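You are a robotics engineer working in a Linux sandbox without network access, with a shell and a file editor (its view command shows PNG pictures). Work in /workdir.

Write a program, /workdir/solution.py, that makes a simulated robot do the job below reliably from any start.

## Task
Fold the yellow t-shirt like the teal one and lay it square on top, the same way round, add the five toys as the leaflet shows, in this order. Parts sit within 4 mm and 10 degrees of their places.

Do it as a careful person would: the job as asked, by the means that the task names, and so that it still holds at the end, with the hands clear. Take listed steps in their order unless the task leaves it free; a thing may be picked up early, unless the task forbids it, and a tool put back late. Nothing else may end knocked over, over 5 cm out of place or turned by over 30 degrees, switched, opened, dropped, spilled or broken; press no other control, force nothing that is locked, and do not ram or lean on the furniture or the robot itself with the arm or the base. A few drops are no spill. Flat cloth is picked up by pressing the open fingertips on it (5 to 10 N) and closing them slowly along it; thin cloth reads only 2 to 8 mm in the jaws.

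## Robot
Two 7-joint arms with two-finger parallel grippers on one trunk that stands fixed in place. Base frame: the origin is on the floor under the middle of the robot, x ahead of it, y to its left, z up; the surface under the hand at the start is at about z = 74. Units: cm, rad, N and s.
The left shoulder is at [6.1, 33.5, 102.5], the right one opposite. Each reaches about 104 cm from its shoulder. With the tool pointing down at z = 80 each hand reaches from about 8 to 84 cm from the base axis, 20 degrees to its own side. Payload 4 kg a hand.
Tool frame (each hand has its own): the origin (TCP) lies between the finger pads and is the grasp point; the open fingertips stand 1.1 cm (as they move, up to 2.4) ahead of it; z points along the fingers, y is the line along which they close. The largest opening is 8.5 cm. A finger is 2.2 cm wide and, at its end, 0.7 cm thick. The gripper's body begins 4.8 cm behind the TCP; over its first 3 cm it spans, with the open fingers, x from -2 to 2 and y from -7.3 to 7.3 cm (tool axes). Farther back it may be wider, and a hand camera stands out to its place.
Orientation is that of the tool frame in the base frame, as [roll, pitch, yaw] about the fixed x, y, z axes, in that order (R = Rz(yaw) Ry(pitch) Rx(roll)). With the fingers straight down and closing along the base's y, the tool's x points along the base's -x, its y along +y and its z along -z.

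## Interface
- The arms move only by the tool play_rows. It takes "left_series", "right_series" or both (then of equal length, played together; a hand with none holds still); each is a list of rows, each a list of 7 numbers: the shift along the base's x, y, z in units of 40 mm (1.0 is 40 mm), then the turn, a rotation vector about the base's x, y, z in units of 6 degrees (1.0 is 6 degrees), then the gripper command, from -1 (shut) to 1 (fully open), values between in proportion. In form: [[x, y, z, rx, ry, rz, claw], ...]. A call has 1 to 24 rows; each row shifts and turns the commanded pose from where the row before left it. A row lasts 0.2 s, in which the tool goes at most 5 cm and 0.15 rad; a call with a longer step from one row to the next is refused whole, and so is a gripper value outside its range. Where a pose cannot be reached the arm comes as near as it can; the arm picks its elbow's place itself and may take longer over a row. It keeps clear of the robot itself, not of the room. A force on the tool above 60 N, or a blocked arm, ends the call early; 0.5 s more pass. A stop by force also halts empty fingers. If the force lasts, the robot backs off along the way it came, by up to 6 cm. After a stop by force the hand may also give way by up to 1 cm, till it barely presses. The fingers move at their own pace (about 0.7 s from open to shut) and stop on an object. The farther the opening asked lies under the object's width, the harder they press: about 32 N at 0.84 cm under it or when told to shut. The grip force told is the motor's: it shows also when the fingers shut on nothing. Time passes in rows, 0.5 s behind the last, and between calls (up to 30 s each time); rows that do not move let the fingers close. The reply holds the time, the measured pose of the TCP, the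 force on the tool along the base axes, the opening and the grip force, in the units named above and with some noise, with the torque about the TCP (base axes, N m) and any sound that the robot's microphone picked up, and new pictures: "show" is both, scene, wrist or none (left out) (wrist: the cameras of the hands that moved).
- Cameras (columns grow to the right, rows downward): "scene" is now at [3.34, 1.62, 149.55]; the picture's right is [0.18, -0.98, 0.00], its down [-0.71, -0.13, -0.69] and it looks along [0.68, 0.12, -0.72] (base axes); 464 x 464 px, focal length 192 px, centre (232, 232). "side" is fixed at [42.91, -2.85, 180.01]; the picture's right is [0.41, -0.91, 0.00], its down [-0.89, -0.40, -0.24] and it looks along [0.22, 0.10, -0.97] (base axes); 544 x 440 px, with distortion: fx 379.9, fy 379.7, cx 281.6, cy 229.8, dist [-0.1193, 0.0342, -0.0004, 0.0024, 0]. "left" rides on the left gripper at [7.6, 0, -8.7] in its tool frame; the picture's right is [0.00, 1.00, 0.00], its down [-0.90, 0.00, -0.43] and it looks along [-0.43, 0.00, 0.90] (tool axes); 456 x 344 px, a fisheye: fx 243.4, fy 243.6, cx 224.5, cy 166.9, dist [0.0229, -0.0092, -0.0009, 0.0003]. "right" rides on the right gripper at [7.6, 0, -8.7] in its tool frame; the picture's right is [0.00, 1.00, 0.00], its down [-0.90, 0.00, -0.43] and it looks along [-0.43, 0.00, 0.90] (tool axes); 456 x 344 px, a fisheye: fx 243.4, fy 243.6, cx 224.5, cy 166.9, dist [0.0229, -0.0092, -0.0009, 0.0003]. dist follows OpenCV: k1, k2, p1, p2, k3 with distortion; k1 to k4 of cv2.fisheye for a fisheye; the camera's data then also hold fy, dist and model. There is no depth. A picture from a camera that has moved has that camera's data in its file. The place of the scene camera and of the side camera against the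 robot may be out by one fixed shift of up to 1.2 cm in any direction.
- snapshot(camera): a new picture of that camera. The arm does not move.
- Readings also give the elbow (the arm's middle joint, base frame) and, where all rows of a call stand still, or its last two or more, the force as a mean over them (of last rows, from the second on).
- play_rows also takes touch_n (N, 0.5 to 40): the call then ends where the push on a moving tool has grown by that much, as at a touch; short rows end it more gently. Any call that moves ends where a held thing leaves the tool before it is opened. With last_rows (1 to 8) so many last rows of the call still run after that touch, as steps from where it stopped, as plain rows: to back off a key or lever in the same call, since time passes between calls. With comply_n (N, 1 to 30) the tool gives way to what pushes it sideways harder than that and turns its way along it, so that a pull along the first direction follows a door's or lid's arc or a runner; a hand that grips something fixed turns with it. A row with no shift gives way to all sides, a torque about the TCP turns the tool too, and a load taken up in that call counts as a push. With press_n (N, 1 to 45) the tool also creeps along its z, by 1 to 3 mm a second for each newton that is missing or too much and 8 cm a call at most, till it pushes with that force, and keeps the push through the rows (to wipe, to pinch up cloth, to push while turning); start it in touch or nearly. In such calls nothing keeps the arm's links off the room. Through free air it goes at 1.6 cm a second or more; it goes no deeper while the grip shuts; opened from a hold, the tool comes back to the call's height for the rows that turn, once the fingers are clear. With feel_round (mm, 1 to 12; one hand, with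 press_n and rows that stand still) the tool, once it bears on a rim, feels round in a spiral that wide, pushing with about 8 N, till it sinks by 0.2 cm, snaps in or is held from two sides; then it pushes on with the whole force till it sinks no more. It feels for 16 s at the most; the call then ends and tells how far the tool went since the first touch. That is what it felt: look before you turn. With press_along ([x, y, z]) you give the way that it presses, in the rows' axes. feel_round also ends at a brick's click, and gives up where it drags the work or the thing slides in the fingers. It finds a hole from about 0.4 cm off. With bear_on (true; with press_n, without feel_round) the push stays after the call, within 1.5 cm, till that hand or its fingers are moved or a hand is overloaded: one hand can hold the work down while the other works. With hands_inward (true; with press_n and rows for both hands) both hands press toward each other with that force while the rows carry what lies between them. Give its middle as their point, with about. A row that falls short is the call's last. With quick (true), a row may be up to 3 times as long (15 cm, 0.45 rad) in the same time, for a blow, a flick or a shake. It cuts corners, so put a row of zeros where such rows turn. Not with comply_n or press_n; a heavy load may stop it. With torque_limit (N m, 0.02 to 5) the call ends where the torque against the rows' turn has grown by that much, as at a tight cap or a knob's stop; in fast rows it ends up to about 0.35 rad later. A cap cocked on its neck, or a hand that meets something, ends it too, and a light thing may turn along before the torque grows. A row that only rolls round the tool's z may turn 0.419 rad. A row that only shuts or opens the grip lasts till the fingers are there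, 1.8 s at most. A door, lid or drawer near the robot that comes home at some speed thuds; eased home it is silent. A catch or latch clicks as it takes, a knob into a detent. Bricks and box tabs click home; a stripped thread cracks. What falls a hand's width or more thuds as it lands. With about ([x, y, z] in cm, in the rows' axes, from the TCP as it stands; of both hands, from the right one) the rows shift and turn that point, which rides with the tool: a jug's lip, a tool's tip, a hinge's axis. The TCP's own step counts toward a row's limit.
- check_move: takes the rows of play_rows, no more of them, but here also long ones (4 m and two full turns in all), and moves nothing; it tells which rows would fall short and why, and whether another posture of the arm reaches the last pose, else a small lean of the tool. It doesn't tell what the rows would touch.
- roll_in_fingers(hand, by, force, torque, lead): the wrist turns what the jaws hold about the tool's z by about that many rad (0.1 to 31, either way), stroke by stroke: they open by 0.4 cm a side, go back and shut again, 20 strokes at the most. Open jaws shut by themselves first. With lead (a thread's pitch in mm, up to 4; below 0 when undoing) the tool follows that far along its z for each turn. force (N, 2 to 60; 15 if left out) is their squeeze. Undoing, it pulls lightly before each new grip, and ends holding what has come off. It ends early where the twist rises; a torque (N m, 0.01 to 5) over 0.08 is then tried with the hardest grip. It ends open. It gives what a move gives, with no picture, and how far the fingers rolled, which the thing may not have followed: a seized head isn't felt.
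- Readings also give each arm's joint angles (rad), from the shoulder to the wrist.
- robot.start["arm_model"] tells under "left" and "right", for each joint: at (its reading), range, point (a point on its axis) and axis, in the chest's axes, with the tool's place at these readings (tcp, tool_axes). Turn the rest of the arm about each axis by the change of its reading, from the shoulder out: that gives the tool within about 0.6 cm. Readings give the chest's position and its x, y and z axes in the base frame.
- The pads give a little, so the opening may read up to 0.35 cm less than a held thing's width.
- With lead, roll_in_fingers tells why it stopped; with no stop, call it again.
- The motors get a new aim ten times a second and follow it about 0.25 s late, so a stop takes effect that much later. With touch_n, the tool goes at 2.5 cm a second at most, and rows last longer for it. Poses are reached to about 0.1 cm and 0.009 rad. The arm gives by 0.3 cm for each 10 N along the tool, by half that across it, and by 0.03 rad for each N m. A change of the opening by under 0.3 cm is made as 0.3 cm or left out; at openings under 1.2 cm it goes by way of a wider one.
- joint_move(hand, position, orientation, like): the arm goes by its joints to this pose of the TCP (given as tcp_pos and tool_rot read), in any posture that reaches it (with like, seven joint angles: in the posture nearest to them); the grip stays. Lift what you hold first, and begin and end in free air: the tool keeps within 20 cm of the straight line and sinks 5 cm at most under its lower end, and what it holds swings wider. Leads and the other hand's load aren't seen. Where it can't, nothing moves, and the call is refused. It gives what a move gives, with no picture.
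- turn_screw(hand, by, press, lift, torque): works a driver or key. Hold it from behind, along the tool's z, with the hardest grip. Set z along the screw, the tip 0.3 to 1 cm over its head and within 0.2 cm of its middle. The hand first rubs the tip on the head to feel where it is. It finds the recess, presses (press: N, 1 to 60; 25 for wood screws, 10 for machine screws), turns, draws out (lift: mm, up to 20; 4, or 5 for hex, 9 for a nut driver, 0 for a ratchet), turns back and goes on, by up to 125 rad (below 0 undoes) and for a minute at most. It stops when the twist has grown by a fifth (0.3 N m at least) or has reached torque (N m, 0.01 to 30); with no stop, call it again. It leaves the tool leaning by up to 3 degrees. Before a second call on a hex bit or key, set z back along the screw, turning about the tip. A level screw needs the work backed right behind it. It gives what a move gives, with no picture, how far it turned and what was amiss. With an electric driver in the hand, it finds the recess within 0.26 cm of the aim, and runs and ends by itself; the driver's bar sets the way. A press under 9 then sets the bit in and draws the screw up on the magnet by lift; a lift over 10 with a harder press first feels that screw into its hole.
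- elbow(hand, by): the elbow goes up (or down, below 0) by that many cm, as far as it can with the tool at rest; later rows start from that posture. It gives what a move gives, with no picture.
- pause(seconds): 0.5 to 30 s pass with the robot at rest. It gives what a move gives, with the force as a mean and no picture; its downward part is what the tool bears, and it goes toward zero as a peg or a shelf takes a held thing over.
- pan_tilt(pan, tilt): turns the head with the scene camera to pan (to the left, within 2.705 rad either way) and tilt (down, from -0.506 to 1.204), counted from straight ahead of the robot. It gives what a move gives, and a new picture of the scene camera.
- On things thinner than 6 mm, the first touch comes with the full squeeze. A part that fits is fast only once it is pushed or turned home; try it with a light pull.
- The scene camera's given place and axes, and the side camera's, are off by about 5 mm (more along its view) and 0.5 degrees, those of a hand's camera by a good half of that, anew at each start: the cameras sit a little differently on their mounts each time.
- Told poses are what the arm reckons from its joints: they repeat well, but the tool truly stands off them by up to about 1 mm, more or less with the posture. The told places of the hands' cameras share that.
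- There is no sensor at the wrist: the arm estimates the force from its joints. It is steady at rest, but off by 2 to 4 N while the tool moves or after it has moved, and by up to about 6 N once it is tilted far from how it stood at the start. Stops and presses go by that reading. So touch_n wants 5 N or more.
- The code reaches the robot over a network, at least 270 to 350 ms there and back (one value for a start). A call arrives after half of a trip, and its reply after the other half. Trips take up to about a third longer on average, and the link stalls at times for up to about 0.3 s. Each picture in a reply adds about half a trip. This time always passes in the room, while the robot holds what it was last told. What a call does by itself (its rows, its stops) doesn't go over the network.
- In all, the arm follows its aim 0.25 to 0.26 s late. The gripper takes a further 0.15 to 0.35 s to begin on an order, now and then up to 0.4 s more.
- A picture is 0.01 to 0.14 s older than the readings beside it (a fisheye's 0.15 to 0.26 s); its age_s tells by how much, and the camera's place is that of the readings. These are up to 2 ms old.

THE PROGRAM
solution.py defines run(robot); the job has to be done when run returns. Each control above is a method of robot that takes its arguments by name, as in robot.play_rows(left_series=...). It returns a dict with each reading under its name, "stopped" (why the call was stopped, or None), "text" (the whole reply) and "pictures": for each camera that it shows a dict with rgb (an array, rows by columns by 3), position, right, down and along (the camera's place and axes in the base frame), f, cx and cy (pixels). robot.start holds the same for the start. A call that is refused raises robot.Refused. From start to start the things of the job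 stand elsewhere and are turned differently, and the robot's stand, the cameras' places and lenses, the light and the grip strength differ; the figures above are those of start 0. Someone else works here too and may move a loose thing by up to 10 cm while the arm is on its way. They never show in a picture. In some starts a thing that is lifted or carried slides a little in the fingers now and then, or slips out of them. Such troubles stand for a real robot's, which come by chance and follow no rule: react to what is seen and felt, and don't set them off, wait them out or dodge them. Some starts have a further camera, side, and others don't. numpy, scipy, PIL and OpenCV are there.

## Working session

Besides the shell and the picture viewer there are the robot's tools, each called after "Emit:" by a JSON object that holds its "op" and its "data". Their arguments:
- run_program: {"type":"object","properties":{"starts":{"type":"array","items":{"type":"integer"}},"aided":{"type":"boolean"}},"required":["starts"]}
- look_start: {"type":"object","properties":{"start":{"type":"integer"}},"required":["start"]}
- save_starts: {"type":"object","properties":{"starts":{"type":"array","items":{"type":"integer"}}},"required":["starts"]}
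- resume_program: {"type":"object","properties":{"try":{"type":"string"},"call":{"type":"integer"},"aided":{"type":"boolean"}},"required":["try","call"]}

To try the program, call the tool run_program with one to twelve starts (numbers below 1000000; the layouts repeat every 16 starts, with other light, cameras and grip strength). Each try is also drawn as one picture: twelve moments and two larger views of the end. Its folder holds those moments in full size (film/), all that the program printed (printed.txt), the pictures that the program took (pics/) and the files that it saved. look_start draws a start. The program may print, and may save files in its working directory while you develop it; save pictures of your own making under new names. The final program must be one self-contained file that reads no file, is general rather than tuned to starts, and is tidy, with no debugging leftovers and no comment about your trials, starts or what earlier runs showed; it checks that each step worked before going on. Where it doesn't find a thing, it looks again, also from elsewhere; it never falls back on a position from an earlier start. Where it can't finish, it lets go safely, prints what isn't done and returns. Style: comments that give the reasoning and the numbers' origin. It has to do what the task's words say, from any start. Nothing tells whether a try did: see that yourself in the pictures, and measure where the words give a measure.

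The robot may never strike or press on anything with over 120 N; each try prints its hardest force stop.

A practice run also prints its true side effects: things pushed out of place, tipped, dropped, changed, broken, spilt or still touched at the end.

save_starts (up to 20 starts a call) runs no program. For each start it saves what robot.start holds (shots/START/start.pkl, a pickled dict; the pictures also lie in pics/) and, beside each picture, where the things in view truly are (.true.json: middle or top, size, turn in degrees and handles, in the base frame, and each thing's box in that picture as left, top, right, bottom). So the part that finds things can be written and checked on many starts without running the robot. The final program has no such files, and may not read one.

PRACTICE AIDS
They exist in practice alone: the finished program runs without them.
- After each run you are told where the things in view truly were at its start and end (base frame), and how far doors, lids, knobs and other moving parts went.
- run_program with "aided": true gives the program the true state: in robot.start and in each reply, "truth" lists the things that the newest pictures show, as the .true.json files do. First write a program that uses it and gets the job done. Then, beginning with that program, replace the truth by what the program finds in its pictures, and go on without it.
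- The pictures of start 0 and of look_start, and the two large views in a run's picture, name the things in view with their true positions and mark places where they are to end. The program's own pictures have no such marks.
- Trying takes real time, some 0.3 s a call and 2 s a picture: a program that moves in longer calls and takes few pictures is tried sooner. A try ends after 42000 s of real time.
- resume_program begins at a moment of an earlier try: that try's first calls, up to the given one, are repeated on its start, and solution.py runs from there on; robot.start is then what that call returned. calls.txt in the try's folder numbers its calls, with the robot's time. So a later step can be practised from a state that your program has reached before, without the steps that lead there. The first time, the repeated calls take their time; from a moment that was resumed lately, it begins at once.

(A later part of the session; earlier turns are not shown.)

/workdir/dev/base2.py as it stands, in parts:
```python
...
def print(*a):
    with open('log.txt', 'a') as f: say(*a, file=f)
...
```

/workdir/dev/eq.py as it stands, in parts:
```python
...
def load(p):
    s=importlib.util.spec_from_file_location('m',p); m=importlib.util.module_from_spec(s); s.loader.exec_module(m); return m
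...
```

```bash
cd /workdir; for s in 233 237; do echo == $s; grep -v -e seated -e '^block' runs/020_start$s/log.txt | sed -n '/^calibrate/,$p' | grep -e SABOT -e nudge -e grasp -e stand -e stood -e stopped -e close -e 'set down' -e '  in ' -e grip -e travel | cut -c1-210 | head -70; done
```

```text
== 233
  close bubble bottle [ 49.98 -30.33  78.6 ] [0. 0. 1.] 0.71
  grasp [ 49.98 -30.33  81.7 ] [180. -15.   0.] 0.0
  grip t=208.8 real=3185 l [ 54.6  28.8 101.7] 8.51 0.1 r [ 50.  -30.4  81.7] 3.15 9.2
  stopped stopped in row 10 (right hand): the force on the tool changed by as much as was asked; the commanded pose now lies on the row's line, as far along as the tool got
  in 0.20 t=222.4 real=3241 l [ 54.6  28.8 101.7] 8.51 0.1 r [ 48.9 -22.8  82.1] 3.15 8.8
  close kaleidoscope [ 59.11 -33.33  79.25] [0. 0. 1.] 0.82
  grasp [ 59.11 -33.33  83.  ] [180. -15.   0.] 0.0
  grip t=256.1 real=3330 l [ 54.6  28.8 101.7] 8.51 0.0 r [ 59.2 -33.3  83. ] 2.88 20.3
  stopped stopped in row 10 (right hand): the force on the tool changed by as much as was asked; the commanded pose now lies on the row's line, as far along as the tool got
  in 0.18 t=270.2 real=3376 l [ 54.6  28.8 101.7] 8.51 0.1 r [ 54.5 -22.8  83.3] 2.88 19.9
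  close dough tub [ 64.87 -41.5   77.3 ] [0. 0. 1.] 0.76
  grasp [ 64.87 -41.5   79.9 ] [180. -15.   0.] 0.0
  grip t=305.1 real=3461 l [ 54.6  28.8 101.7] 8.51 0.0 r [ 64.8 -41.4  79.9] 4.0 19.5
  stopped stopped in row 7 (right hand): the force on the tool changed by as much as was asked; the commanded pose now lies on the row's line, as far along as the tool got
  in 2.62 t=318.9 real=3508 l [ 54.6  28.8 101.7] 8.51 0.0 r [ 60.  -22.7  82.7] 4.0 20.1
  stopped stopped in row 3 (right hand): the force on the tool changed by as much as was asked; the commanded pose now lies on the row's line, as far along as the tool got
  in 2.80 t=325.6 real=3546 l [ 54.6  28.8 101.7] 8.51 0.1 r [ 60.  -22.5  82.9] 4.0 20.2
  stopped stopped in row 4 (right hand): the force on the tool changed by as much as was asked; the commanded pose now lies on the row's line, as far along as the tool got
  in 2.77 t=332.5 real=3577 l [ 54.6  28.8 101.7] 8.51 0.0 r [ 60.  -23.3  82.9] 4.0 20.0
  stopped stopped in row 4 (right hand): the force on the tool changed by as much as was asked; the commanded pose now lies on the row's line, as far along as the tool got
  in 2.70 t=339.5 real=3602 l [ 54.6  28.8 101.7] 8.51 0.1 r [ 60.1 -22.6  82.8] 4.0 20.4
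  stopped stopped in row 8 (right hand): the force on the tool changed by as much as was asked; the commanded pose now lies on the row's line, as far along as the tool got
  in 0.18 t=347.4 real=3639 l [ 54.6  28.8 101.7] 8.51 0.1 r [ 59.7 -23.   80.3] 4.0 20.1
  close chalk [ 72.15 -37.68  78.5 ] [0. 0. 1.] 0.86
  grasp [ 72.15 -37.68  81.5 ] [180. -15.   0.] 0.0
  grip t=381.1 real=3701 l [ 54.6  28.8 101.7] 8.51 0.1 r [ 72.1 -37.7  81.5] 2.37 19.2
  SABOTAGE chalk (9, -10, 0) 0 0
  stopped stopped in row 6 (right hand): the force on the tool changed by as much as was asked; the commanded pose now lies on the row's line, as far along as the tool got
  close chalk [ 74.14 -33.4   75.25] [-1.    0.08  0.  ] 0.82
  grasp [ 70.8  -33.13  76.86] [180.    12.   175.42] 0.27
  grip t=454.0 real=3866 l [ 54.6  28.8 101.7] 8.51 0.0 r [ 70.8 -33.1  76.8] 2.44 20.0
  stand 0.14 0.09 [ 70.82 -33.06  82.83] [ 72.06 -36.28  82.83] [ 72.06 -36.28  82.83] [-180.    -78.31   59.81]
  stopped stopped in row 4 (right hand): the force on the tool changed by as much as was asked; the commanded pose now lies on the row's line, as far along as the tool got
  stood t=461.7 real=3887 l [ 54.6  28.8 101.7] 8.51 0.0 r [ 72.1 -36.3  82. ] 2.44 19.8
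  close chalk [ 72.81 -34.93  78.5 ] [0. 0. 1.] 0.8
  grasp [ 72.81 -34.93  81.5 ] [180. -15.   0.] 0.0
  grip t=495.8 real=3973 l [ 54.6  28.8 101.7] 8.51 0.1 r [ 72.8 -34.9  81.5] 2.44 20.1
  in 0.19 t=509.9 real=4013 l [ 54.6  28.8 101.7] 8.51 0.1 r [ 65.4 -22.9  81.9] 2.39 19.8
  close bead tube [ 79.32 -43.59  77.9 ] [0. 0. 1.] 0.64
  grasp [ 79.32 -43.59  80.3 ] [180. -15. -15.] 0.91
  grip t=546.1 real=4093 l [ 54.6  28.8 101.7] 8.51 0.1 r [ 79.3 -43.6  80.3] 3.47 20.7
  SABOTAGE bead tube (-6, -7, 180) 0 0
  close bead tube [ 49.88 -28.95  75.75] [-0.99  0.13  0.  ] 0.84
  grasp [ 48.56 -28.77  76.87] [180.   12.  172.3] 4.03
  nudge [[55.6, -30.3, 77.1], [54.4, -30.1, 77.1], [51.1, -32.7, 77.1]] [0.1, 0.1, 0.1]
  close bead tube [ 47.13 -28.76  75.75] [-0.94  0.34  0.  ] 0.89
  grasp [ 45.4  -28.14  76.63] [180.   -40.   -19.67] 2.89
  nudge [[52.9, -30.2, 77.1], [51.7, -29.8, 77.1], [47.9, -31.6, 77.1]] [0.1, 0.1, 0.1]
  stopped stopped in row 24 (right hand): the force on the tool changed by as much as was asked; the commanded pose now lies on the row's line, as far along as the tool got
  travel by joints ['right hand out of reach, approached as far as the arm can: row 20 (row 20: joint 7 at its end (1 is at the shoulder); short by 0.7 cm and 0.122 rad)']
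  close bead tube [ 47.13 -28.74  75.75] [-0.94  0.34  0.  ] 0.88
  grasp [ 45.4  -28.12  76.63] [180.   -40.   -19.65] 2.96
  nudge [[52.9, -30.2, 77.1], [51.7, -29.8, 77.1], [47.9, -31.6, 77.1]] [0.1, 0.1, 0.1]
  stopped stopped in row 24 (right hand): the force on the tool changed by as much as was asked; the commanded pose now lies on the row's line, as far along as the tool got
  close bead tube [ 47.14 -28.75  75.75] [-0.94  0.33  0.  ] 0.88
  grasp [ 45.4  -28.15  76.63] [180.   -40.   -19.33] 3.05
  nudge [[52.9, -30.2, 77.1], [51.8, -29.8, 77.1], [47.9, -31.6, 77.1]] [0.1, 0.1, 0.1]
  stopped stopped in row 24 (right hand): the force on the tool changed by as much as was asked; the commanded pose now lies on the row's line, as far along as the tool got
  close bead tube [ 47.13 -28.76  75.75] [-0.94  0.34  0.  ] 0.89
  grasp [ 45.39 -28.14  76.63] [180.   -40.   -19.64] 2.89
  nudge [[52.9, -30.2, 77.1], [51.7, -29.8, 77.1], [47.9, -31.6, 77.1]] [0.1, 0.1, 0.1]
  stopped stopped in row 24 (right hand): the force on the tool changed by as much as was asked; the commanded pose now lies on the row's line, as far along as the tool got
  close bead tube [ 47.13 -28.76  75.75] [-0.94  0.34  0.  ] 0.89
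  grasp [ 45.39 -28.14  76.63] [180.   -40.   -19.63] 2.93
  nudge [[52.9, -30.2, 77.1], [51.7, -29.8, 77.1], [47.9, -31.6, 77.1]] [0.1, 0.1, 0.1]
  stopped stopped in row 24 (right hand): the force on the tool changed by as much as was asked; the commanded pose now lies on the row's line, as far along as the tool got
  close bead tube [ 47.11 -28.76  75.75] [-0.94  0.34  0.  ] 0.88
  grasp [ 45.38 -28.14  76.63] [180.   -40.   -19.59] 2.95
  nudge [[52.9, -30.2, 77.1], [51.7, -29.8, 77.1], [47.9, -31.6, 77.1]] [0.1, 0.1, 0.1]
  stopped stopped in row 24 (right hand): the force on the tool changed by as much as was asked; the commanded pose now lies on the row's line, as far along as the tool got
== 237
  close bubble bottle [ 72.22 -34.98  78.6 ] [0. 0. 1.] 0.69
  grasp [ 72.22 -34.98  81.7 ] [180. -15.  15.] 2.02
  grip t=221.9 real=3450 l [ 44.   38.9 101.7] 8.53 0.1 r [ 72.3 -34.9  81.7] 3.13 15.0
  stopped stopped in row 9 (right hand): the force on the tool changed by as much as was asked; the commanded pose now lies on the row's line, as far along as the tool got
  in 0.21 t=240.4 real=3525 l [ 44.   38.9 101.7] 8.53 0.1 r [ 38.9 -12.6  82.1] 3.13 15.2
  close kaleidoscope [ 52.81 -26.11  79.25] [0. 0. 1.] 0.8
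  grasp [ 52.81 -26.11  83.  ] [180. -15.   0.] 0.0
  grip t=277.0 real=3609 l [ 44.   38.9 101.7] 8.53 0.1 r [ 52.9 -26.1  83. ] 2.88 19.4
  stopped stopped in row 10 (right hand): the force on the tool changed by as much as was asked; the commanded pose now lies on the row's line, as far along as the tool got
  in 0.20 t=292.2 real=3665 l [ 44.   38.9 101.7] 8.53 0.1 r [ 44.6 -12.5  83.4] 2.88 19.7
  close dough tub [ 38.7  -28.15  77.3 ] [0. 0. 1.] 0.74
  grasp [ 38.7  -28.15  79.9 ] [180. -15.  15.] 0.0
  grip t=329.3 real=3738 l [ 44.   38.9 101.7] 8.53 0.1 r [ 38.7 -28.1  79.9] 3.97 18.8
  stopped stopped in row 6 (right hand): the held thing left the tool; the commanded pose is now the measured one
  close dough tub [ 42.89 -24.7   77.3 ] [0. 0. 1.] 0.73
  grasp [ 42.89 -24.7   79.9 ] [180. -15.   0.] 0.0
  grip t=369.7 real=3820 l [ 44.   38.9 101.7] 8.53 0.1 r [ 42.9 -24.7  79.9] 4.0 19.9
  stopped stopped in row 10 (right hand): the force on the tool changed by as much as was asked; the commanded pose now lies on the row's line, as far along as the tool got
  in 0.18 t=384.7 real=3866 l [ 44.   38.9 101.7] 8.53 0.1 r [ 50.1 -12.6  80.3] 3.97 19.1
  close chalk [ 35.5  -33.88  78.5 ] [0. 0. 1.] 0.82
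  grasp [ 35.5  -33.88  81.5 ] [180. -15.  15.] 0.0
  grip t=425.5 real=3949 l [ 44.   38.9 101.7] 8.53 0.1 r [ 35.7 -34.   81.6] 2.36 19.5
  SABOTAGE chalk (0, 'wall', 0) 0 0
  stopped stopped in row 6 (right hand): the force on the tool changed by as much as was asked; the commanded pose now lies on the row's line, as far along as the tool got
  close chalk [ 55.53 -17.63  75.25] [ 1.   -0.01  0.  ] 0.85
  grasp [ 58.87 -17.68  76.86] [180.   12.   -0.8] 4.03
  nudge [[62.2, -18.3, 77.1], [61.0, -18.3, 77.1], [58.0, -21.3, 77.1]] [0.3, 0.3, 0.1]
  close chalk [ 53.93 -17.61  75.25] [-1.    0.03  0.  ] 0.83
  grasp [ 55.93 -17.66  76.9 ] [180.     0.   178.42] 2.98
  nudge [[60.6, -18.4, 77.1], [59.4, -18.4, 77.1], [56.3, -21.3, 77.1]] [0.3, 0.3, 0.1]
  close chalk [ 51.66 -17.88  75.25] [ 0.99 -0.12  0.  ] 0.84
  grasp [ 54.98 -18.28  76.86] [180.    12.    -6.85] 3.14
  nudge [[58.0, -19.2, 77.1], [56.8, -19.1, 77.1], [53.5, -21.7, 77.1]] [0.1, 0.1, 0.1]
  close chalk [ 49.73 -17.82  75.25] [-1.    0.08  0.  ] 0.83
  grasp [ 52.42 -18.05  76.75] [180.   -25.   175.18] 4.25
  nudge [[56.4, -19.0, 77.1], [55.2, -18.9, 77.1], [52.0, -21.6, 77.1]] [0.1, 0.1, 0.1]
  close chalk [ 47.13 -18.04  75.25] [ 0.98 -0.18  0.  ] 0.87
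  grasp [ 51.13 -18.75  76.51] [-180.    -40.    169.92] 2.93
  nudge [[53.2, -19.5, 77.1], [52.0, -19.3, 77.1], [48.5, -21.7, 77.1]] [0.1, 0.1, 0.1]
  close chalk [ 44.3  -18.2   75.25] [ 0.98 -0.21  0.  ] 0.87
  grasp [ 47.57 -18.89  76.86] [180.    12.   -12.01] 2.46
  stopped stopped in row 22 (right hand): the force on the tool changed by as much as was asked; the commanded pose now lies on the row's line, as far along as the tool got
  nudge [[50.5, -20.1, 77.1], [49.4, -19.9, 77.1], [45.8, -22.2, 77.1]] [0.1, 0.1, 0.1]
  close chalk [ 42.39 -18.02  75.25] [ 0.99 -0.16  0.  ] 0.88
  grasp [ 45.69 -18.56  76.86] [180.    12.    -9.39] 3.43
  nudge [[48.7, -19.6, 77.1], [47.5, -19.5, 77.1], [44.1, -21.9, 77.1]] [0.1, 0.1, 0.1]
  close chalk [ 40.69 -17.89  75.25] [ 0.99 -0.12  0.  ] 0.82
  grasp [ 43.67 -18.26  76.9 ] [180.     0.    -7.08] 3.59
  nudge [[47.0, -19.3, 77.1], [45.8, -19.1, 77.1], [42.5, -21.7, 77.1]] [0.1, 0.1, 0.1]
  close chalk [ 38.88 -17.69  75.25] [ 0.99 -0.11  0.  ] 0.81
  grasp [ 42.55 -18.09  76.75] [180.    25.    -6.28] 5.42
  nudge [[31.6, -17.0, 77.1], [32.8, -17.1, 77.1], [35.4, -20.4, 77.1]] [0.1, 0.1, 0.1]
  travel by joints ['right hand out of reach, approached as far as the arm can: row 16 (row 16: joint 6, 7 at its end (1 is at the shoulder); short by 1.1 cm and 0.122 rad)']
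  close chalk [ 41.57 -18.2   75.25] [-0.99 -0.14  0.  ] 0.88
  grasp [ 38.34 -19.21  76.77] [ 159.59   11.27 -176.15] 3.74
  nudge [[35.2, -19.7, 77.1], [36.4, -19.5, 77.1], [39.8, -22.1, 77.1]] [0.1, 0.1, 0.1]
  travel by joints ['right hand out of reach, approached as far as the arm can: row 2 (row 2: joint 6, 7 at its end (1 is at the shoulder); short by 0.5 cm and 0.035 rad)']
  close chalk [ 43.55 -17.91  75.25] [-0.98 -0.18  0.  ] 0.83
  grasp [ 40.26 -18.51  76.86] [-180.     12.   -169.65] 3.76
  nudge [[37.3, -19.7, 77.1], [38.5, -19.4, 77.1], [41.9, -21.8, 77.1]] [0.1, 0.1, 0.1]
  travel by joints ['right hand out of reach, approached as far as the arm can: row 2 (row 2: joint 6, 7 at its end (1 is at the shoulder); short by 1.7 cm and 0.122 rad)']
  close chalk [ 45.67 -17.83  75.25] [-0.99 -0.17  0.  ] 0.85
  grasp [ 42.03 -18.45  76.75] [-180.     25.   -170.36] 4.14
  nudge [[39.1, -18.3, 77.1], [40.3, -18.1, 77.1], [43.7, -20.6, 77.1]] [0.1, 0.2, 0.1]
  close chalk [ 49.   -18.18  75.25] [-0.98 -0.19  0.  ] 0.86
  grasp [ 46.06 -18.75  76.9 ] [ 180.      0.   -169.19] 2.3
  stopped stopped in row 15 (right hand): the force on the tool changed by as much as was asked; the commanded pose now lies on the row's line, as far along as the tool got
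  nudge [[42.4, -18.8, 77.1], [43.6, -18.6, 77.1], [47.1, -21.0, 77.1]] [0.1, 0.1, 0.1]
  close chalk [ 52.73 -18.84  75.25] [-0.99 -0.17  0.  ] 0.86
  grasp [ 49.77 -19.36  76.9 ] [-180.      0.   -170.13] 4.18
```

```bash
cd /workdir; for s in 224 226 239 238; do grep -h "TRUTH end" runs/020_start$s/log.txt | cut -c1-900; done; grep -h "TRUTH  folded teal" runs/020_start224/log.txt | head -1 | cut -c1-900; cat dev/shear.py; cat dev/stage2.py; cat dev/lib2.py
```

```text
   TRUTH end yellow t-shirt {'centre': [64.0, -2.3, 78.0], 'top_z': 80.5, 'own_corners': [[70.9, -0.7, 77.7], [73.9, -6.2, 77.4], [67.4, 0.8, 78.5], [70.6, -7.2, 79.2]], 'lies_open': 0.27, 'neck': [74.9, -3.5, 76.6]}
   TRUTH end yellow t-shirt {'centre': [58.7, -2.4, 77.9], 'top_z': 80.8, 'own_corners': [[66.9, -0.1, 77.5], [69.6, -6.7, 77.3], [63.2, 0.3, 77.6], [65.7, -5.6, 77.8]], 'lies_open': 0.27, 'neck': [69.5, -3.6, 76.9]}
   TRUTH end yellow t-shirt {'centre': [53.2, -18.2, 77.9], 'top_z': 80.7, 'own_corners': [[60.7, -18.5, 77.5], [61.7, -24.2, 77.9], [57.6, -14.5, 77.4], [60.3, -22.7, 77.9]], 'lies_open': 0.27, 'neck': [64.2, -20.9, 76.6]}
   TRUTH end yellow t-shirt {'centre': [47.7, -11.2, 77.9], 'top_z': 81.4, 'own_corners': [[55.3, -4.3, 77.5], [55.1, -20.7, 77.8], [51.1, -11.8, 77.0], [54.1, -13.9, 77.5]], 'lies_open': 0.31, 'neck': [59.2, -13.0, 76.6]}
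   TRUTH  folded teal t-shirt {'centre': [64.9, -2.3, 75.4], 'yaw': -90.0, 'tilt': 0, 'foot_top_z': [74.4, 76.5]}
import sys,os,pickle; sys.path.insert(0,'/workdir/dev')
from stage2 import *
def get(d):
    if glob.glob(d+'/s0*.pkl'):
        f=lambda *t:next((S.Picture(pickle.load(open(g[-1],'rb'))['pic']) for x in t if (g:=sorted(glob.glob(f'{d}/s0*_{x}_*.pkl')))),None)
        if glob.glob(d+'/s0*_bench_*.pkl'):
            b=sorted(glob.glob(d+'/s0*_bench_*.pkl')); L=lambda x:S.Picture(pickle.load(open(x,'rb'))['pic'])
            return dict(flip=L(b[1]),tuck=L(b[-1]),end=f('end'))
        return dict(flip=f('flip'),tuck=f('tuck'),end=f('end'))
    return {k:(pic(v) if v else None) for k,v in stages(d).items()}
def cactus(p,frame,ur,vr,h):
    plan=S.Plan(frame,ur,vr,h,0.1); y=S.largest_patch(plan.of(p,p.colour('yellow'))>0.5); g=S.largest_patch(y&(plan.of(p,p.colour('green'))>0.5))
    q=frame.local(plan.points[g])[:,:2]; c=q.mean(0); lo,hi=np.percentile(q[:,0],[0.5,99.5])
    a=q[q[:,0]<lo+2].mean(0); b=q[q[:,0]>hi-1.2].mean(0); return c,np.degrees(np.arctan2(b[1]-a[1],b[0]-a[0]))
def slope(v,e,v0,v1):
    k=(v>v0)&(v<v1); return -np.degrees(np.arctan(np.polyfit(v[k],e[k],1)[0]))
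def measure(d):
    n=int(d.split('start')[1]); t=TRAYS[n%16]; pile=S.Frame((t[0]-0.1,t[1]+3.2)); P=get(d)
    if P['end'] is None or P['tuck'] is None: return None
    bench=S.Frame((max(pile.origin[0]-17,46.5),pile.origin[1]+21.5)); r={}
    s=S.Outline(P['flip'],bench,(-10,52),(-10,42),0.7); R=s.side(s.right,s.neck[0]-38,s.neck[0]-4); r['f_right']=s.neck[1]-R(s.neck[0]-5); r['f_yaw']=np.degrees(R[1]); r['f_hem']=slope(s.v,s.near,R(2)+2,R(2)+15)
    s=S.Outline(P['tuck'],bench,(-10,52),(-12,36),0.9); nu,nv=s.neck
    L,R=(s.side(e,nu-33,nu-5) for e in (s.left,s.right)); M=(L+R)/2; yaw=np.degrees(M[1])
    r.update(yaw=yaw,off=nv-M(nu),wid=(L-R)(nu-21),taper=(L-R)(nu-5)-(L-R)(nu-37),hem=slope(s.v,s.near,R(0)+1.5,L(0)-1.5)-yaw)
    tips=[(s.far[k].max(),s.v[k][s.far[k].argmax()]) for k in (abs(s.v-nv-5.5)<1.2,abs(s.v-nv+5.5)<1.2)]
    r['tips']=-np.degrees((tips[0][0]-tips[1][0])/11)-yaw
    c,a=cactus(P['tuck'],bench,(10,45),(-12,36),0.9); r['cac']=a-yaw; r['coff']=c[1]-M(c[0]); r['len']=nu-np.interp(M(0),s.v,s.near)
    s=S.Outline(P['end'],pile,(-20,20),(-18,18),4.8); c,a=cactus(P['end'],pile,(-14,14),(-14,14),5.5)
    L,R=(s.side(e,-9,7) for e in (s.left,s.right))
    r.update(Ecac=a,Eneck=s.neck[1],Eneck_u=s.neck[0],EL=np.degrees(L[1]),ER=np.degrees(R[1]),Enear=slope(s.v,s.near,-6,6),Emid=(L+R)(-9)/2,Ewn=(L-R)(-9),Ewf=(L-R)(7),Eu=np.median(s.near))
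    r['Erel']=s.neck[1]-(s.left.max()+s.right.min())/2
    return r
if __name__=='__main__':
    rows=[]
    for run in sys.argv[1:]:
        for d in sorted(glob.glob(f'/workdir/runs/{run}_*')):
            try: r=measure(d)
            except Exception as e: print(d,e); continue
            if r is None: continue
            if not rows: print(' '*8+' '.join(f'{k[:6]:>6}' for k in r))
            rows.append(r); print(run,f"{d.split('start')[1]:>4}"[:4],' '.join(f'{v:6.1f}' for v in r.values()))
    K=list(rows[0]); A=np.array([[r[k] for k in K] for r in rows]); print('mean    ',' '.join(f'{v:6.1f}' for v in A.mean(0))); print('sd      ',' '.join(f'{v:6.1f}' for v in A.std(0)))
    for e in ('Ecac','Eneck','Erel'): print(f'{e:8}',' '.join(f'{v:6.2f}' for v in np.corrcoef(A.T)[K.index(e)]))
    pickle.dump(rows,open('/tmp/rows.pkl','wb'))
# stage2.py RUN stage(flip|tuck|end) COLS : top views from the pics of a final-build run
import sys,os; sys.path.insert(0,'/workdir/dev')
from lib2 import *
TRAYS={0:(65,-5.5),1:(55,-5.5),3:(55,-5.5),4:(55,-5.5),2:(60,-5.5),5:(60,-15.5),7:(60,-15.5),8:(60,-15.5),6:(60,-10.5),9:(60,-10.5),10:(55,-10.5),11:(65,-20.5),12:(50,-5.5),13:(50,-0.5),14:(50,-15.5),15:(55,-20.5)}
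def stages(d):
    fs=[f for f in sorted(glob.glob(d+'/pics/*.png')) if not os.path.basename(f).startswith('000')]
    lefts=[f for f in fs if f.endswith('left.png')]; high=[f for f in lefts if data(f)['position'][2]>108]
    after=[f for f in fs if f>lefts[-1]]
    return dict(flat=high[0],flip=high[1] if len(high)>1 else None,tuck=high[-1] if len(high)>2 else None,end=after[1] if len(after)>1 else None)
if __name__=='__main__':
    run,stage,cols=sys.argv[1],sys.argv[2],int(sys.argv[3]); ims=[]; from shear import get
    for d in sorted(glob.glob(f'/workdir/runs/{run}_*')):
        n=int(d.split('start')[1]); t=TRAYS[n%16]; pile=S.Frame((t[0]-0.1,t[1]+3.2)); f=get(d)[stage]
        if f is None: continue
        p=f; bench=S.Frame((max(pile.origin[0]-17,46.5),pile.origin[1]+21.5))
        plan=S.Plan(pile,(-16,16),(-14,14),4.8,0.07) if stage=='end' else S.Plan(bench,(-8,48),(-8,30),0.8,0.11)
        im=np.uint8(np.clip(plan.of(p,p.rgb)/np.percentile(p.rgb,97)*235,0,255))[::-1,::-1,::-1].copy()
        if stage=='end':
            c=lambda u,v:(int((14-v)/0.07),int((16-u)/0.07)); cv2.rectangle(im,c(11.45,9.45),c(-11.45,-9.45),(255,255,255),1); cv2.line(im,c(16,0),c(12,0),(255,255,255),1)
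        cv2.putText(im,str(n),(4,18),0,0.6,(0,0,255),2); ims.append(im)
    while len(ims)%cols: ims.append(ims[0]*0)
    cv2.imwrite(f'/workdir/view/{stage}.png',np.vstack([np.hstack(ims[i:i+cols]) for i in range(0,len(ims),cols)]))
import sys,json,glob,cv2,numpy as np
sys.path.insert(0,'/workdir')
import solution as S
def data(f):
    d=json.load(open(f[:-4]+'.json')); d['rgb']=cv2.imread(f)[:,:,::-1].copy(); return d
def pic(f): return S.Picture(data(f))
```

```bash
cd /workdir; python3 - <<'E'
import pickle,glob
f=glob.glob('runs/020_start239/s*_end_right.pkl')[0]
d=pickle.load(open(f,'rb'))
for t in d['truth']:
    if 'shirt' in t['name']: print(t)
E
```

```text
{'name': 'yellow t-shirt', 'centre': [53.2, -18.2, 77.9], 'corners': [[43.2, -25.2, 79.6], [64.7, -26.5, 76.5], [64.9, -9.9, 77.3], [44.1, -9.5, 79.2]], 'top_z': 80.7, 'own_corners': [[60.7, -18.5, 77.5], [61.7, -24.2, 77.9], [57.6, -14.5, 77.4], [60.3, -22.7, 77.9]], 'lies_open': 0.27, 'neck': [64.2, -20.9, 76.6]}
{'name': 'folded teal t-shirt', 'centre': [54.9, -17.3, 75.4], 'size': [18.9, 22.9, 2.1], 'yaw': -90.0, 'tilt': 0, 'foot_top_z': [74.4, 76.5]}
```

```bash
cd /workdir; python3 dev/shear.py 017 018 019 020 2>&1 | cut -c1-170
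```

```text
        f_righ  f_yaw  f_hem    yaw    off    wid  taper    hem   tips    cac   coff    len   Ecac  Eneck Eneck_     EL     ER  Enear   Emid    Ewn    Ewf     Eu   Erel
017  112    8.1   -3.0  -11.5    0.2   -0.3   16.7    0.1   -7.4   -3.4   -2.2    0.5   42.4   -4.1    0.8    8.7    4.1   -5.9    1.2    1.4   16.4   19.1  -11.6   -0.4
017  113    9.0   -3.4  -10.4   -1.3    0.2   16.5    0.2   -2.7   -2.8   -1.0    0.7   42.3   -4.4    0.4    8.8   -0.4   -9.7    2.5    1.2   17.3   19.9  -11.0    0.1
017  114    8.5   -0.9   -7.6    2.0   -0.2   17.6    1.2   -6.6   13.6   -0.8   -1.1   40.6   -9.5   -3.8   10.0    8.5  -11.5   -2.5   -0.1   16.6   22.2  -10.8   -3.3
017  115    8.4   -3.4   -9.3   -0.6   -0.2   16.3   -0.5   -3.0   -2.5   -1.8    0.4   41.8   -2.3   -0.2    9.3    4.5   -8.8   -1.6    0.0   15.8   19.5  -11.4    0.4
017  117    8.9   -3.7  -10.3   -0.1   -0.1   16.1    0.8   -5.2   -3.1   -1.1    0.4   42.3   -2.7   -0.2    9.7    4.3   -4.7   -0.5    0.3   15.6   18.1  -10.8   -0.5
017  119    9.7   -0.2   -9.2    1.7   -0.4   16.7   -0.6   -4.4   -1.7   -0.3   -0.4   42.2   -5.1   -1.0    9.0    3.9   -5.8    0.4    0.3   15.8   18.5  -10.6   -1.2
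017  120    9.0   -1.1   -7.4    1.0    0.0   16.8   -1.1   -3.6   -3.1   -2.1   -0.1   42.4   -3.4    0.4    9.2    3.3   -5.6    1.7    0.8   16.1   18.6  -11.2   -0.2
017  123    8.6   -2.3  -15.0    1.1   -0.4   16.8   -0.1   -0.4  -10.5   -6.4    1.3   41.0  -12.3   -0.6    9.5   -0.8  -11.1   -5.1    1.0   16.6   19.4  -10.6   -0.2
017  124    9.3   -2.2   -9.2    1.0   -0.2   16.7   -0.0   -4.9   -2.0   -2.5    0.1   43.4   -4.7   -0.8    8.2    7.1   -5.2    0.8    0.0   15.6   19.0  -11.6   -1.1
017  125    9.4   -1.2   -8.2    1.3   -0.1   16.2    0.1   -5.9   -5.5   -2.9    0.3   41.2   -7.4   -0.6    9.0   -0.8   -3.5   -0.7    0.0   16.2   17.0  -11.0   -0.1
017  126    8.9   -1.5   -8.7    0.3   -0.0   16.6   -0.8   -3.8   -3.4   -2.0    0.3   42.2   -4.3   -1.2    9.5    5.8   -4.2    0.4   -0.9   16.4   19.1  -10.8   -0.6
017  127    8.2   -2.0  -12.3   -1.2    0.3   16.6    0.8   -6.5   -6.0   -3.4    1.2   42.2   -5.7    0.4    8.9    4.6   -8.1   -2.0    0.4   15.8   19.3  -11.0    0.4
018  112    9.2   -3.0  -10.3    1.1    0.7   16.7    1.1   -6.1   -3.2   -1.1    0.5   42.5   -6.3    0.8    8.9    1.2   -7.0   -0.5    1.7   16.7   19.0  -11.7   -0.3
018  113    8.9   -1.7   -8.7    1.2   -0.3   16.4    0.1   -4.3   -5.4   -2.6    0.1   42.1   -4.6    0.2    8.4    5.2   -5.2   -0.8    0.8   16.4   19.3  -11.6   -0.6
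018  114    9.6   -2.4   -9.1    0.3   -0.3   17.0   -0.3   -6.2   -3.4   -3.6   -0.2   42.6   -4.0   -0.8    9.1    5.6   -6.1   -0.2   -0.5   15.8   19.1  -10.8   -0.3
018  115    9.0   -2.4   -7.2    0.5    0.0   16.7   -0.2   -4.7   -3.6   -2.6    0.5   41.5   -2.7    0.4    9.0    3.5   -4.3    0.2    0.2   17.4   19.6  -11.4    0.2
018  117    9.1   -3.2   -9.6    1.9   -0.1   16.8   -0.5   -7.9   -5.1   -2.1   -0.0   41.9   -5.6   -0.6    9.3    2.3   -7.1   -1.6    0.5   16.9   19.6  -10.6   -0.7
018  119    9.0   -2.3   -9.3    0.4    0.0   16.5    0.7   -5.2   -2.4   -2.4    0.5   42.6   -2.4    0.4    8.9    6.6   -6.3    1.8    0.4   16.3   19.9  -10.4    0.0
018  120    8.4   -1.5  -10.2    0.6   -0.5   16.9   -1.0   -7.7   -5.8   -3.4    0.1   42.3   -7.0   -0.8    9.3    3.2   -7.9   -0.9    0.7   17.0   20.1  -11.2   -1.3
018  123    8.8   -3.2  -12.8   -1.7    0.3   16.2    0.7   -2.7   -2.4    0.1    0.5   42.3   -3.8    0.2    9.9    0.2   -3.8   -2.2    0.9   16.5   17.6  -10.4   -0.2
018  124    9.0   -1.3   -9.3    1.3   -0.8   16.9   -0.5   -6.6   -2.3   -1.8   -1.0   43.2   -3.7   -1.4    8.2    3.3   -6.8    1.1    0.0   16.2   19.0  -11.6   -1.0
018  125    9.1   -1.0  -10.0   -0.5   -0.0   16.7   -0.2   -5.5   -5.7   -1.7    0.8   42.0   -1.9   -0.0    8.5    3.1   -6.1   -1.3   -0.1   16.9   19.5  -11.2    0.5
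018  126    9.1    1.8   -3.5    1.9   -1.4   16.3    0.1   -3.0   -0.9   -3.0   -1.2   42.0   -2.5   -2.0    9.1    5.7   -6.2   -2.0   -0.8   16.2   19.5  -11.0   -1.2
018  127    8.7   -2.7  -12.3   -0.2    0.4   17.1    0.2   -9.8   -8.2   -5.3    1.5   42.1   -5.7    0.8    9.2    5.7   -1.8   -1.4    0.0   17.5   19.6  -10.8    0.4
019  208    9.2   -3.5  -10.1    1.3   -0.2   16.8   -0.0   -8.4   -6.5   -4.0    0.6   42.0   -8.5   -0.0    8.1   -0.7   -6.4   -0.4    0.5   17.8   19.4  -12.2    0.4
019  209    8.3   -3.7  -12.3    0.4   -0.3   16.4    0.2   -7.3   -4.6   -4.3    0.3   42.9   -5.7   -1.4    8.6    3.8   -4.9    0.7   -0.6   15.6   18.1  -10.8   -0.7
019  210    9.0   -2.0  -10.2    0.8    0.1   17.4    0.2   -7.7   -6.0   -2.3    0.2   42.2   -3.6    0.4    9.0    6.4   -8.0    0.6    0.6   17.0   21.0  -11.2    0.0
019  212    8.8   -2.9  -11.3   -0.5    0.4   16.4    0.9   -6.2   -6.8   -3.5    1.2   42.4   -4.6   -0.2    9.6    5.3   -7.2    0.1   -0.8   16.9   20.4  -11.0    0.8
019  214    9.2   -2.6  -10.1    0.3   -0.1   16.6   -0.6   -3.6   -4.5   -2.8    0.5   41.8   -2.3    0.2    9.4    5.5   -3.9    0.7    0.1   16.7   19.3  -11.0   -0.2
019  217    8.8    0.5   -4.8    1.2   -1.0   16.1    0.3   -1.3   -0.1   -0.9   -1.0   42.3   -4.2   -2.2    8.7    5.2   -7.5    1.6   -0.4   15.8   19.3  -11.2   -1.5
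019  218    8.8   -3.3   -8.6   -0.2    0.4   16.7    0.5   -2.7   -3.0   -0.8    0.7   41.6   -3.5   -1.0    9.2    5.1   -5.5    0.4   -0.7   17.3   20.3  -11.0   -0.4
019  219    8.9   -3.5  -12.9   -0.9    0.4   16.6    0.3   -5.8   -3.2   -2.5    0.6   42.9   -3.3    0.2   10.0    3.9   -6.4   -3.2    0.0   16.2   19.0  -10.2    0.4
019  220    8.8   -1.2   -9.5    0.1    0.0   16.8    0.9   -2.5   -4.3   -4.4    0.6   42.3   -6.5   -1.0    8.9    2.3   -7.6   -3.6    0.2   17.5   20.3  -11.6   -0.7
019  221    8.5    1.5   -5.2    2.0   -1.3   16.0    0.5   -4.7    0.1   -3.0   -1.4   42.4   -4.6   -2.6    9.9    4.6  -13.1    0.7   -0.0   15.4   20.4  -10.2   -1.5
019  223    9.3   -1.7   -9.6    0.9   -0.5   16.4   -1.0   -6.8   -6.1   -4.2    0.2   42.2   -7.7   -0.8    9.7    0.1   -8.8   -2.8    1.0   16.6   19.1  -10.2   -0.9
020  224    9.4   -2.5   -8.0    1.6   -0.2   16.6   -0.0   -6.7   -3.7   -2.6   -0.2   42.6   -4.8   -1.0    9.1    3.7   -5.9    0.1   -0.0   16.5   19.1  -11.0   -0.8
020  225    9.4   -2.9   -8.0    1.6   -0.3   16.5    0.2   -5.0   -1.6   -2.4   -0.0   42.2   -4.3   -0.8    9.6    6.4   -1.2    0.4   -0.4   16.5   18.6  -10.8   -1.1
020  226    8.9   -1.7   -9.2    0.6    0.0   16.6    0.2   -6.0   -4.8   -3.2    0.1   42.1   -6.4   -1.4    8.7    2.5   -4.4    0.3   -0.5   17.7   19.6  -11.6   -0.7
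020  227    8.5   -1.2   -7.5    2.5   -0.5   17.0   -1.1   -6.3   -4.6   -3.0   -0.1   41.8   -2.8   -0.0   10.4    7.9   -3.8    0.4    0.8   16.7   20.0   -9.8   -1.3
020  229    8.9   -2.2   -8.8    0.6    0.4   16.1    0.4   -3.0   -2.7   -3.5    0.7   41.4   -2.3    1.6    9.0    4.4   -3.6    0.1    1.3   16.9   19.1  -11.0    0.1
020  230    9.1   -1.5   -8.4    1.0   -1.0   16.8    0.1   -5.0   -3.1   -3.4   -0.3   42.3   -6.0   -1.8    9.0    1.6   -5.0    0.3   -0.5   17.6   19.4  -11.4   -1.0
020  231    9.2   -3.9  -13.5   -0.7    0.3   16.4    0.5   -7.3   -4.5   -4.0    1.2   42.1   -4.9    0.2    8.5    4.7   -9.5   -1.7   -0.1   16.8   20.8  -11.4    0.8
020  233    8.9   -2.9  -12.0    0.2   -0.0   16.5    0.3   -7.0   -5.4   -3.1    1.0   41.7   -3.6   -0.6    9.4    8.8   -7.6   -2.0   -0.3   16.4   21.0  -10.6   -0.5
020  235    8.7   -1.5   -4.8    1.6   -0.9   16.5    0.5   -5.2    8.9   -1.4   -0.6   42.5   -2.6   -2.4    8.0    0.4   -3.1    3.9   -0.6   17.3   18.2  -11.6   -1.7
020  237    8.4    1.1   -4.3    4.1   -0.7   16.5   -0.2   -5.0   -4.1   -5.3   -0.2   42.0   -5.9   -1.6    9.4   -0.1   -9.9   -3.4    0.4   16.5   19.2  -11.0   -1.1
020  238    6.9   -1.0  -17.1   -0.9   -0.1   17.3    0.3   -7.7   -9.5   -8.1    1.7   42.0  -12.5   -0.8    8.3    2.3   -4.3   -3.6    0.5   19.0   20.8  -11.8   -0.8
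020  239   10.0   -3.0  -11.9    1.4   -1.1   16.3    0.3   -8.8   -4.6   -4.8   -0.3   42.3  -11.0   -2.8    8.3    0.3   -7.4   -3.5   -0.5   17.0   19.2  -11.8   -1.4
mean        8.9   -2.0   -9.6    0.7   -0.2   16.6    0.1   -5.4   -3.5   -2.8    0.2   42.2   -5.1   -0.6    9.1    3.7   -6.3   -0.6    0.2   16.6   19.4  -11.1   -0.5
sd          0.5    1.3    2.6    1.1    0.5    0.3    0.6    2.0    3.8    1.5    0.7    0.5    2.5    1.1    0.5    2.5    2.4    1.8    0.6    0.7    0.9    0.5    0.8
Ecac       0.20  -0.03   0.44  -0.13   0.12  -0.31  -0.11   0.26   0.22   0.60  -0.16   0.26   1.00   0.34   0.13   0.44   0.29   0.57  -0.13  -0.38  -0.17   0.23   0.26
Eneck     -0.03  -0.49  -0.40  -0.48   0.70  -0.01  -0.08  -0.02  -0.54   0.01   0.68   0.04   0.34   1.00   0.00   0.01   0.30   0.08   0.59   0.09  -0.15   0.02   0.80
Erel       0.04  -0.52  -0.46  -0.63   0.63  -0.17   0.03  -0.01  -0.64  -0.13   0.75   0.07   0.26   0.80  -0.12  -0.13   0.14  -0.04   0.17   0.11  -0.13  -0.07   1.00
```

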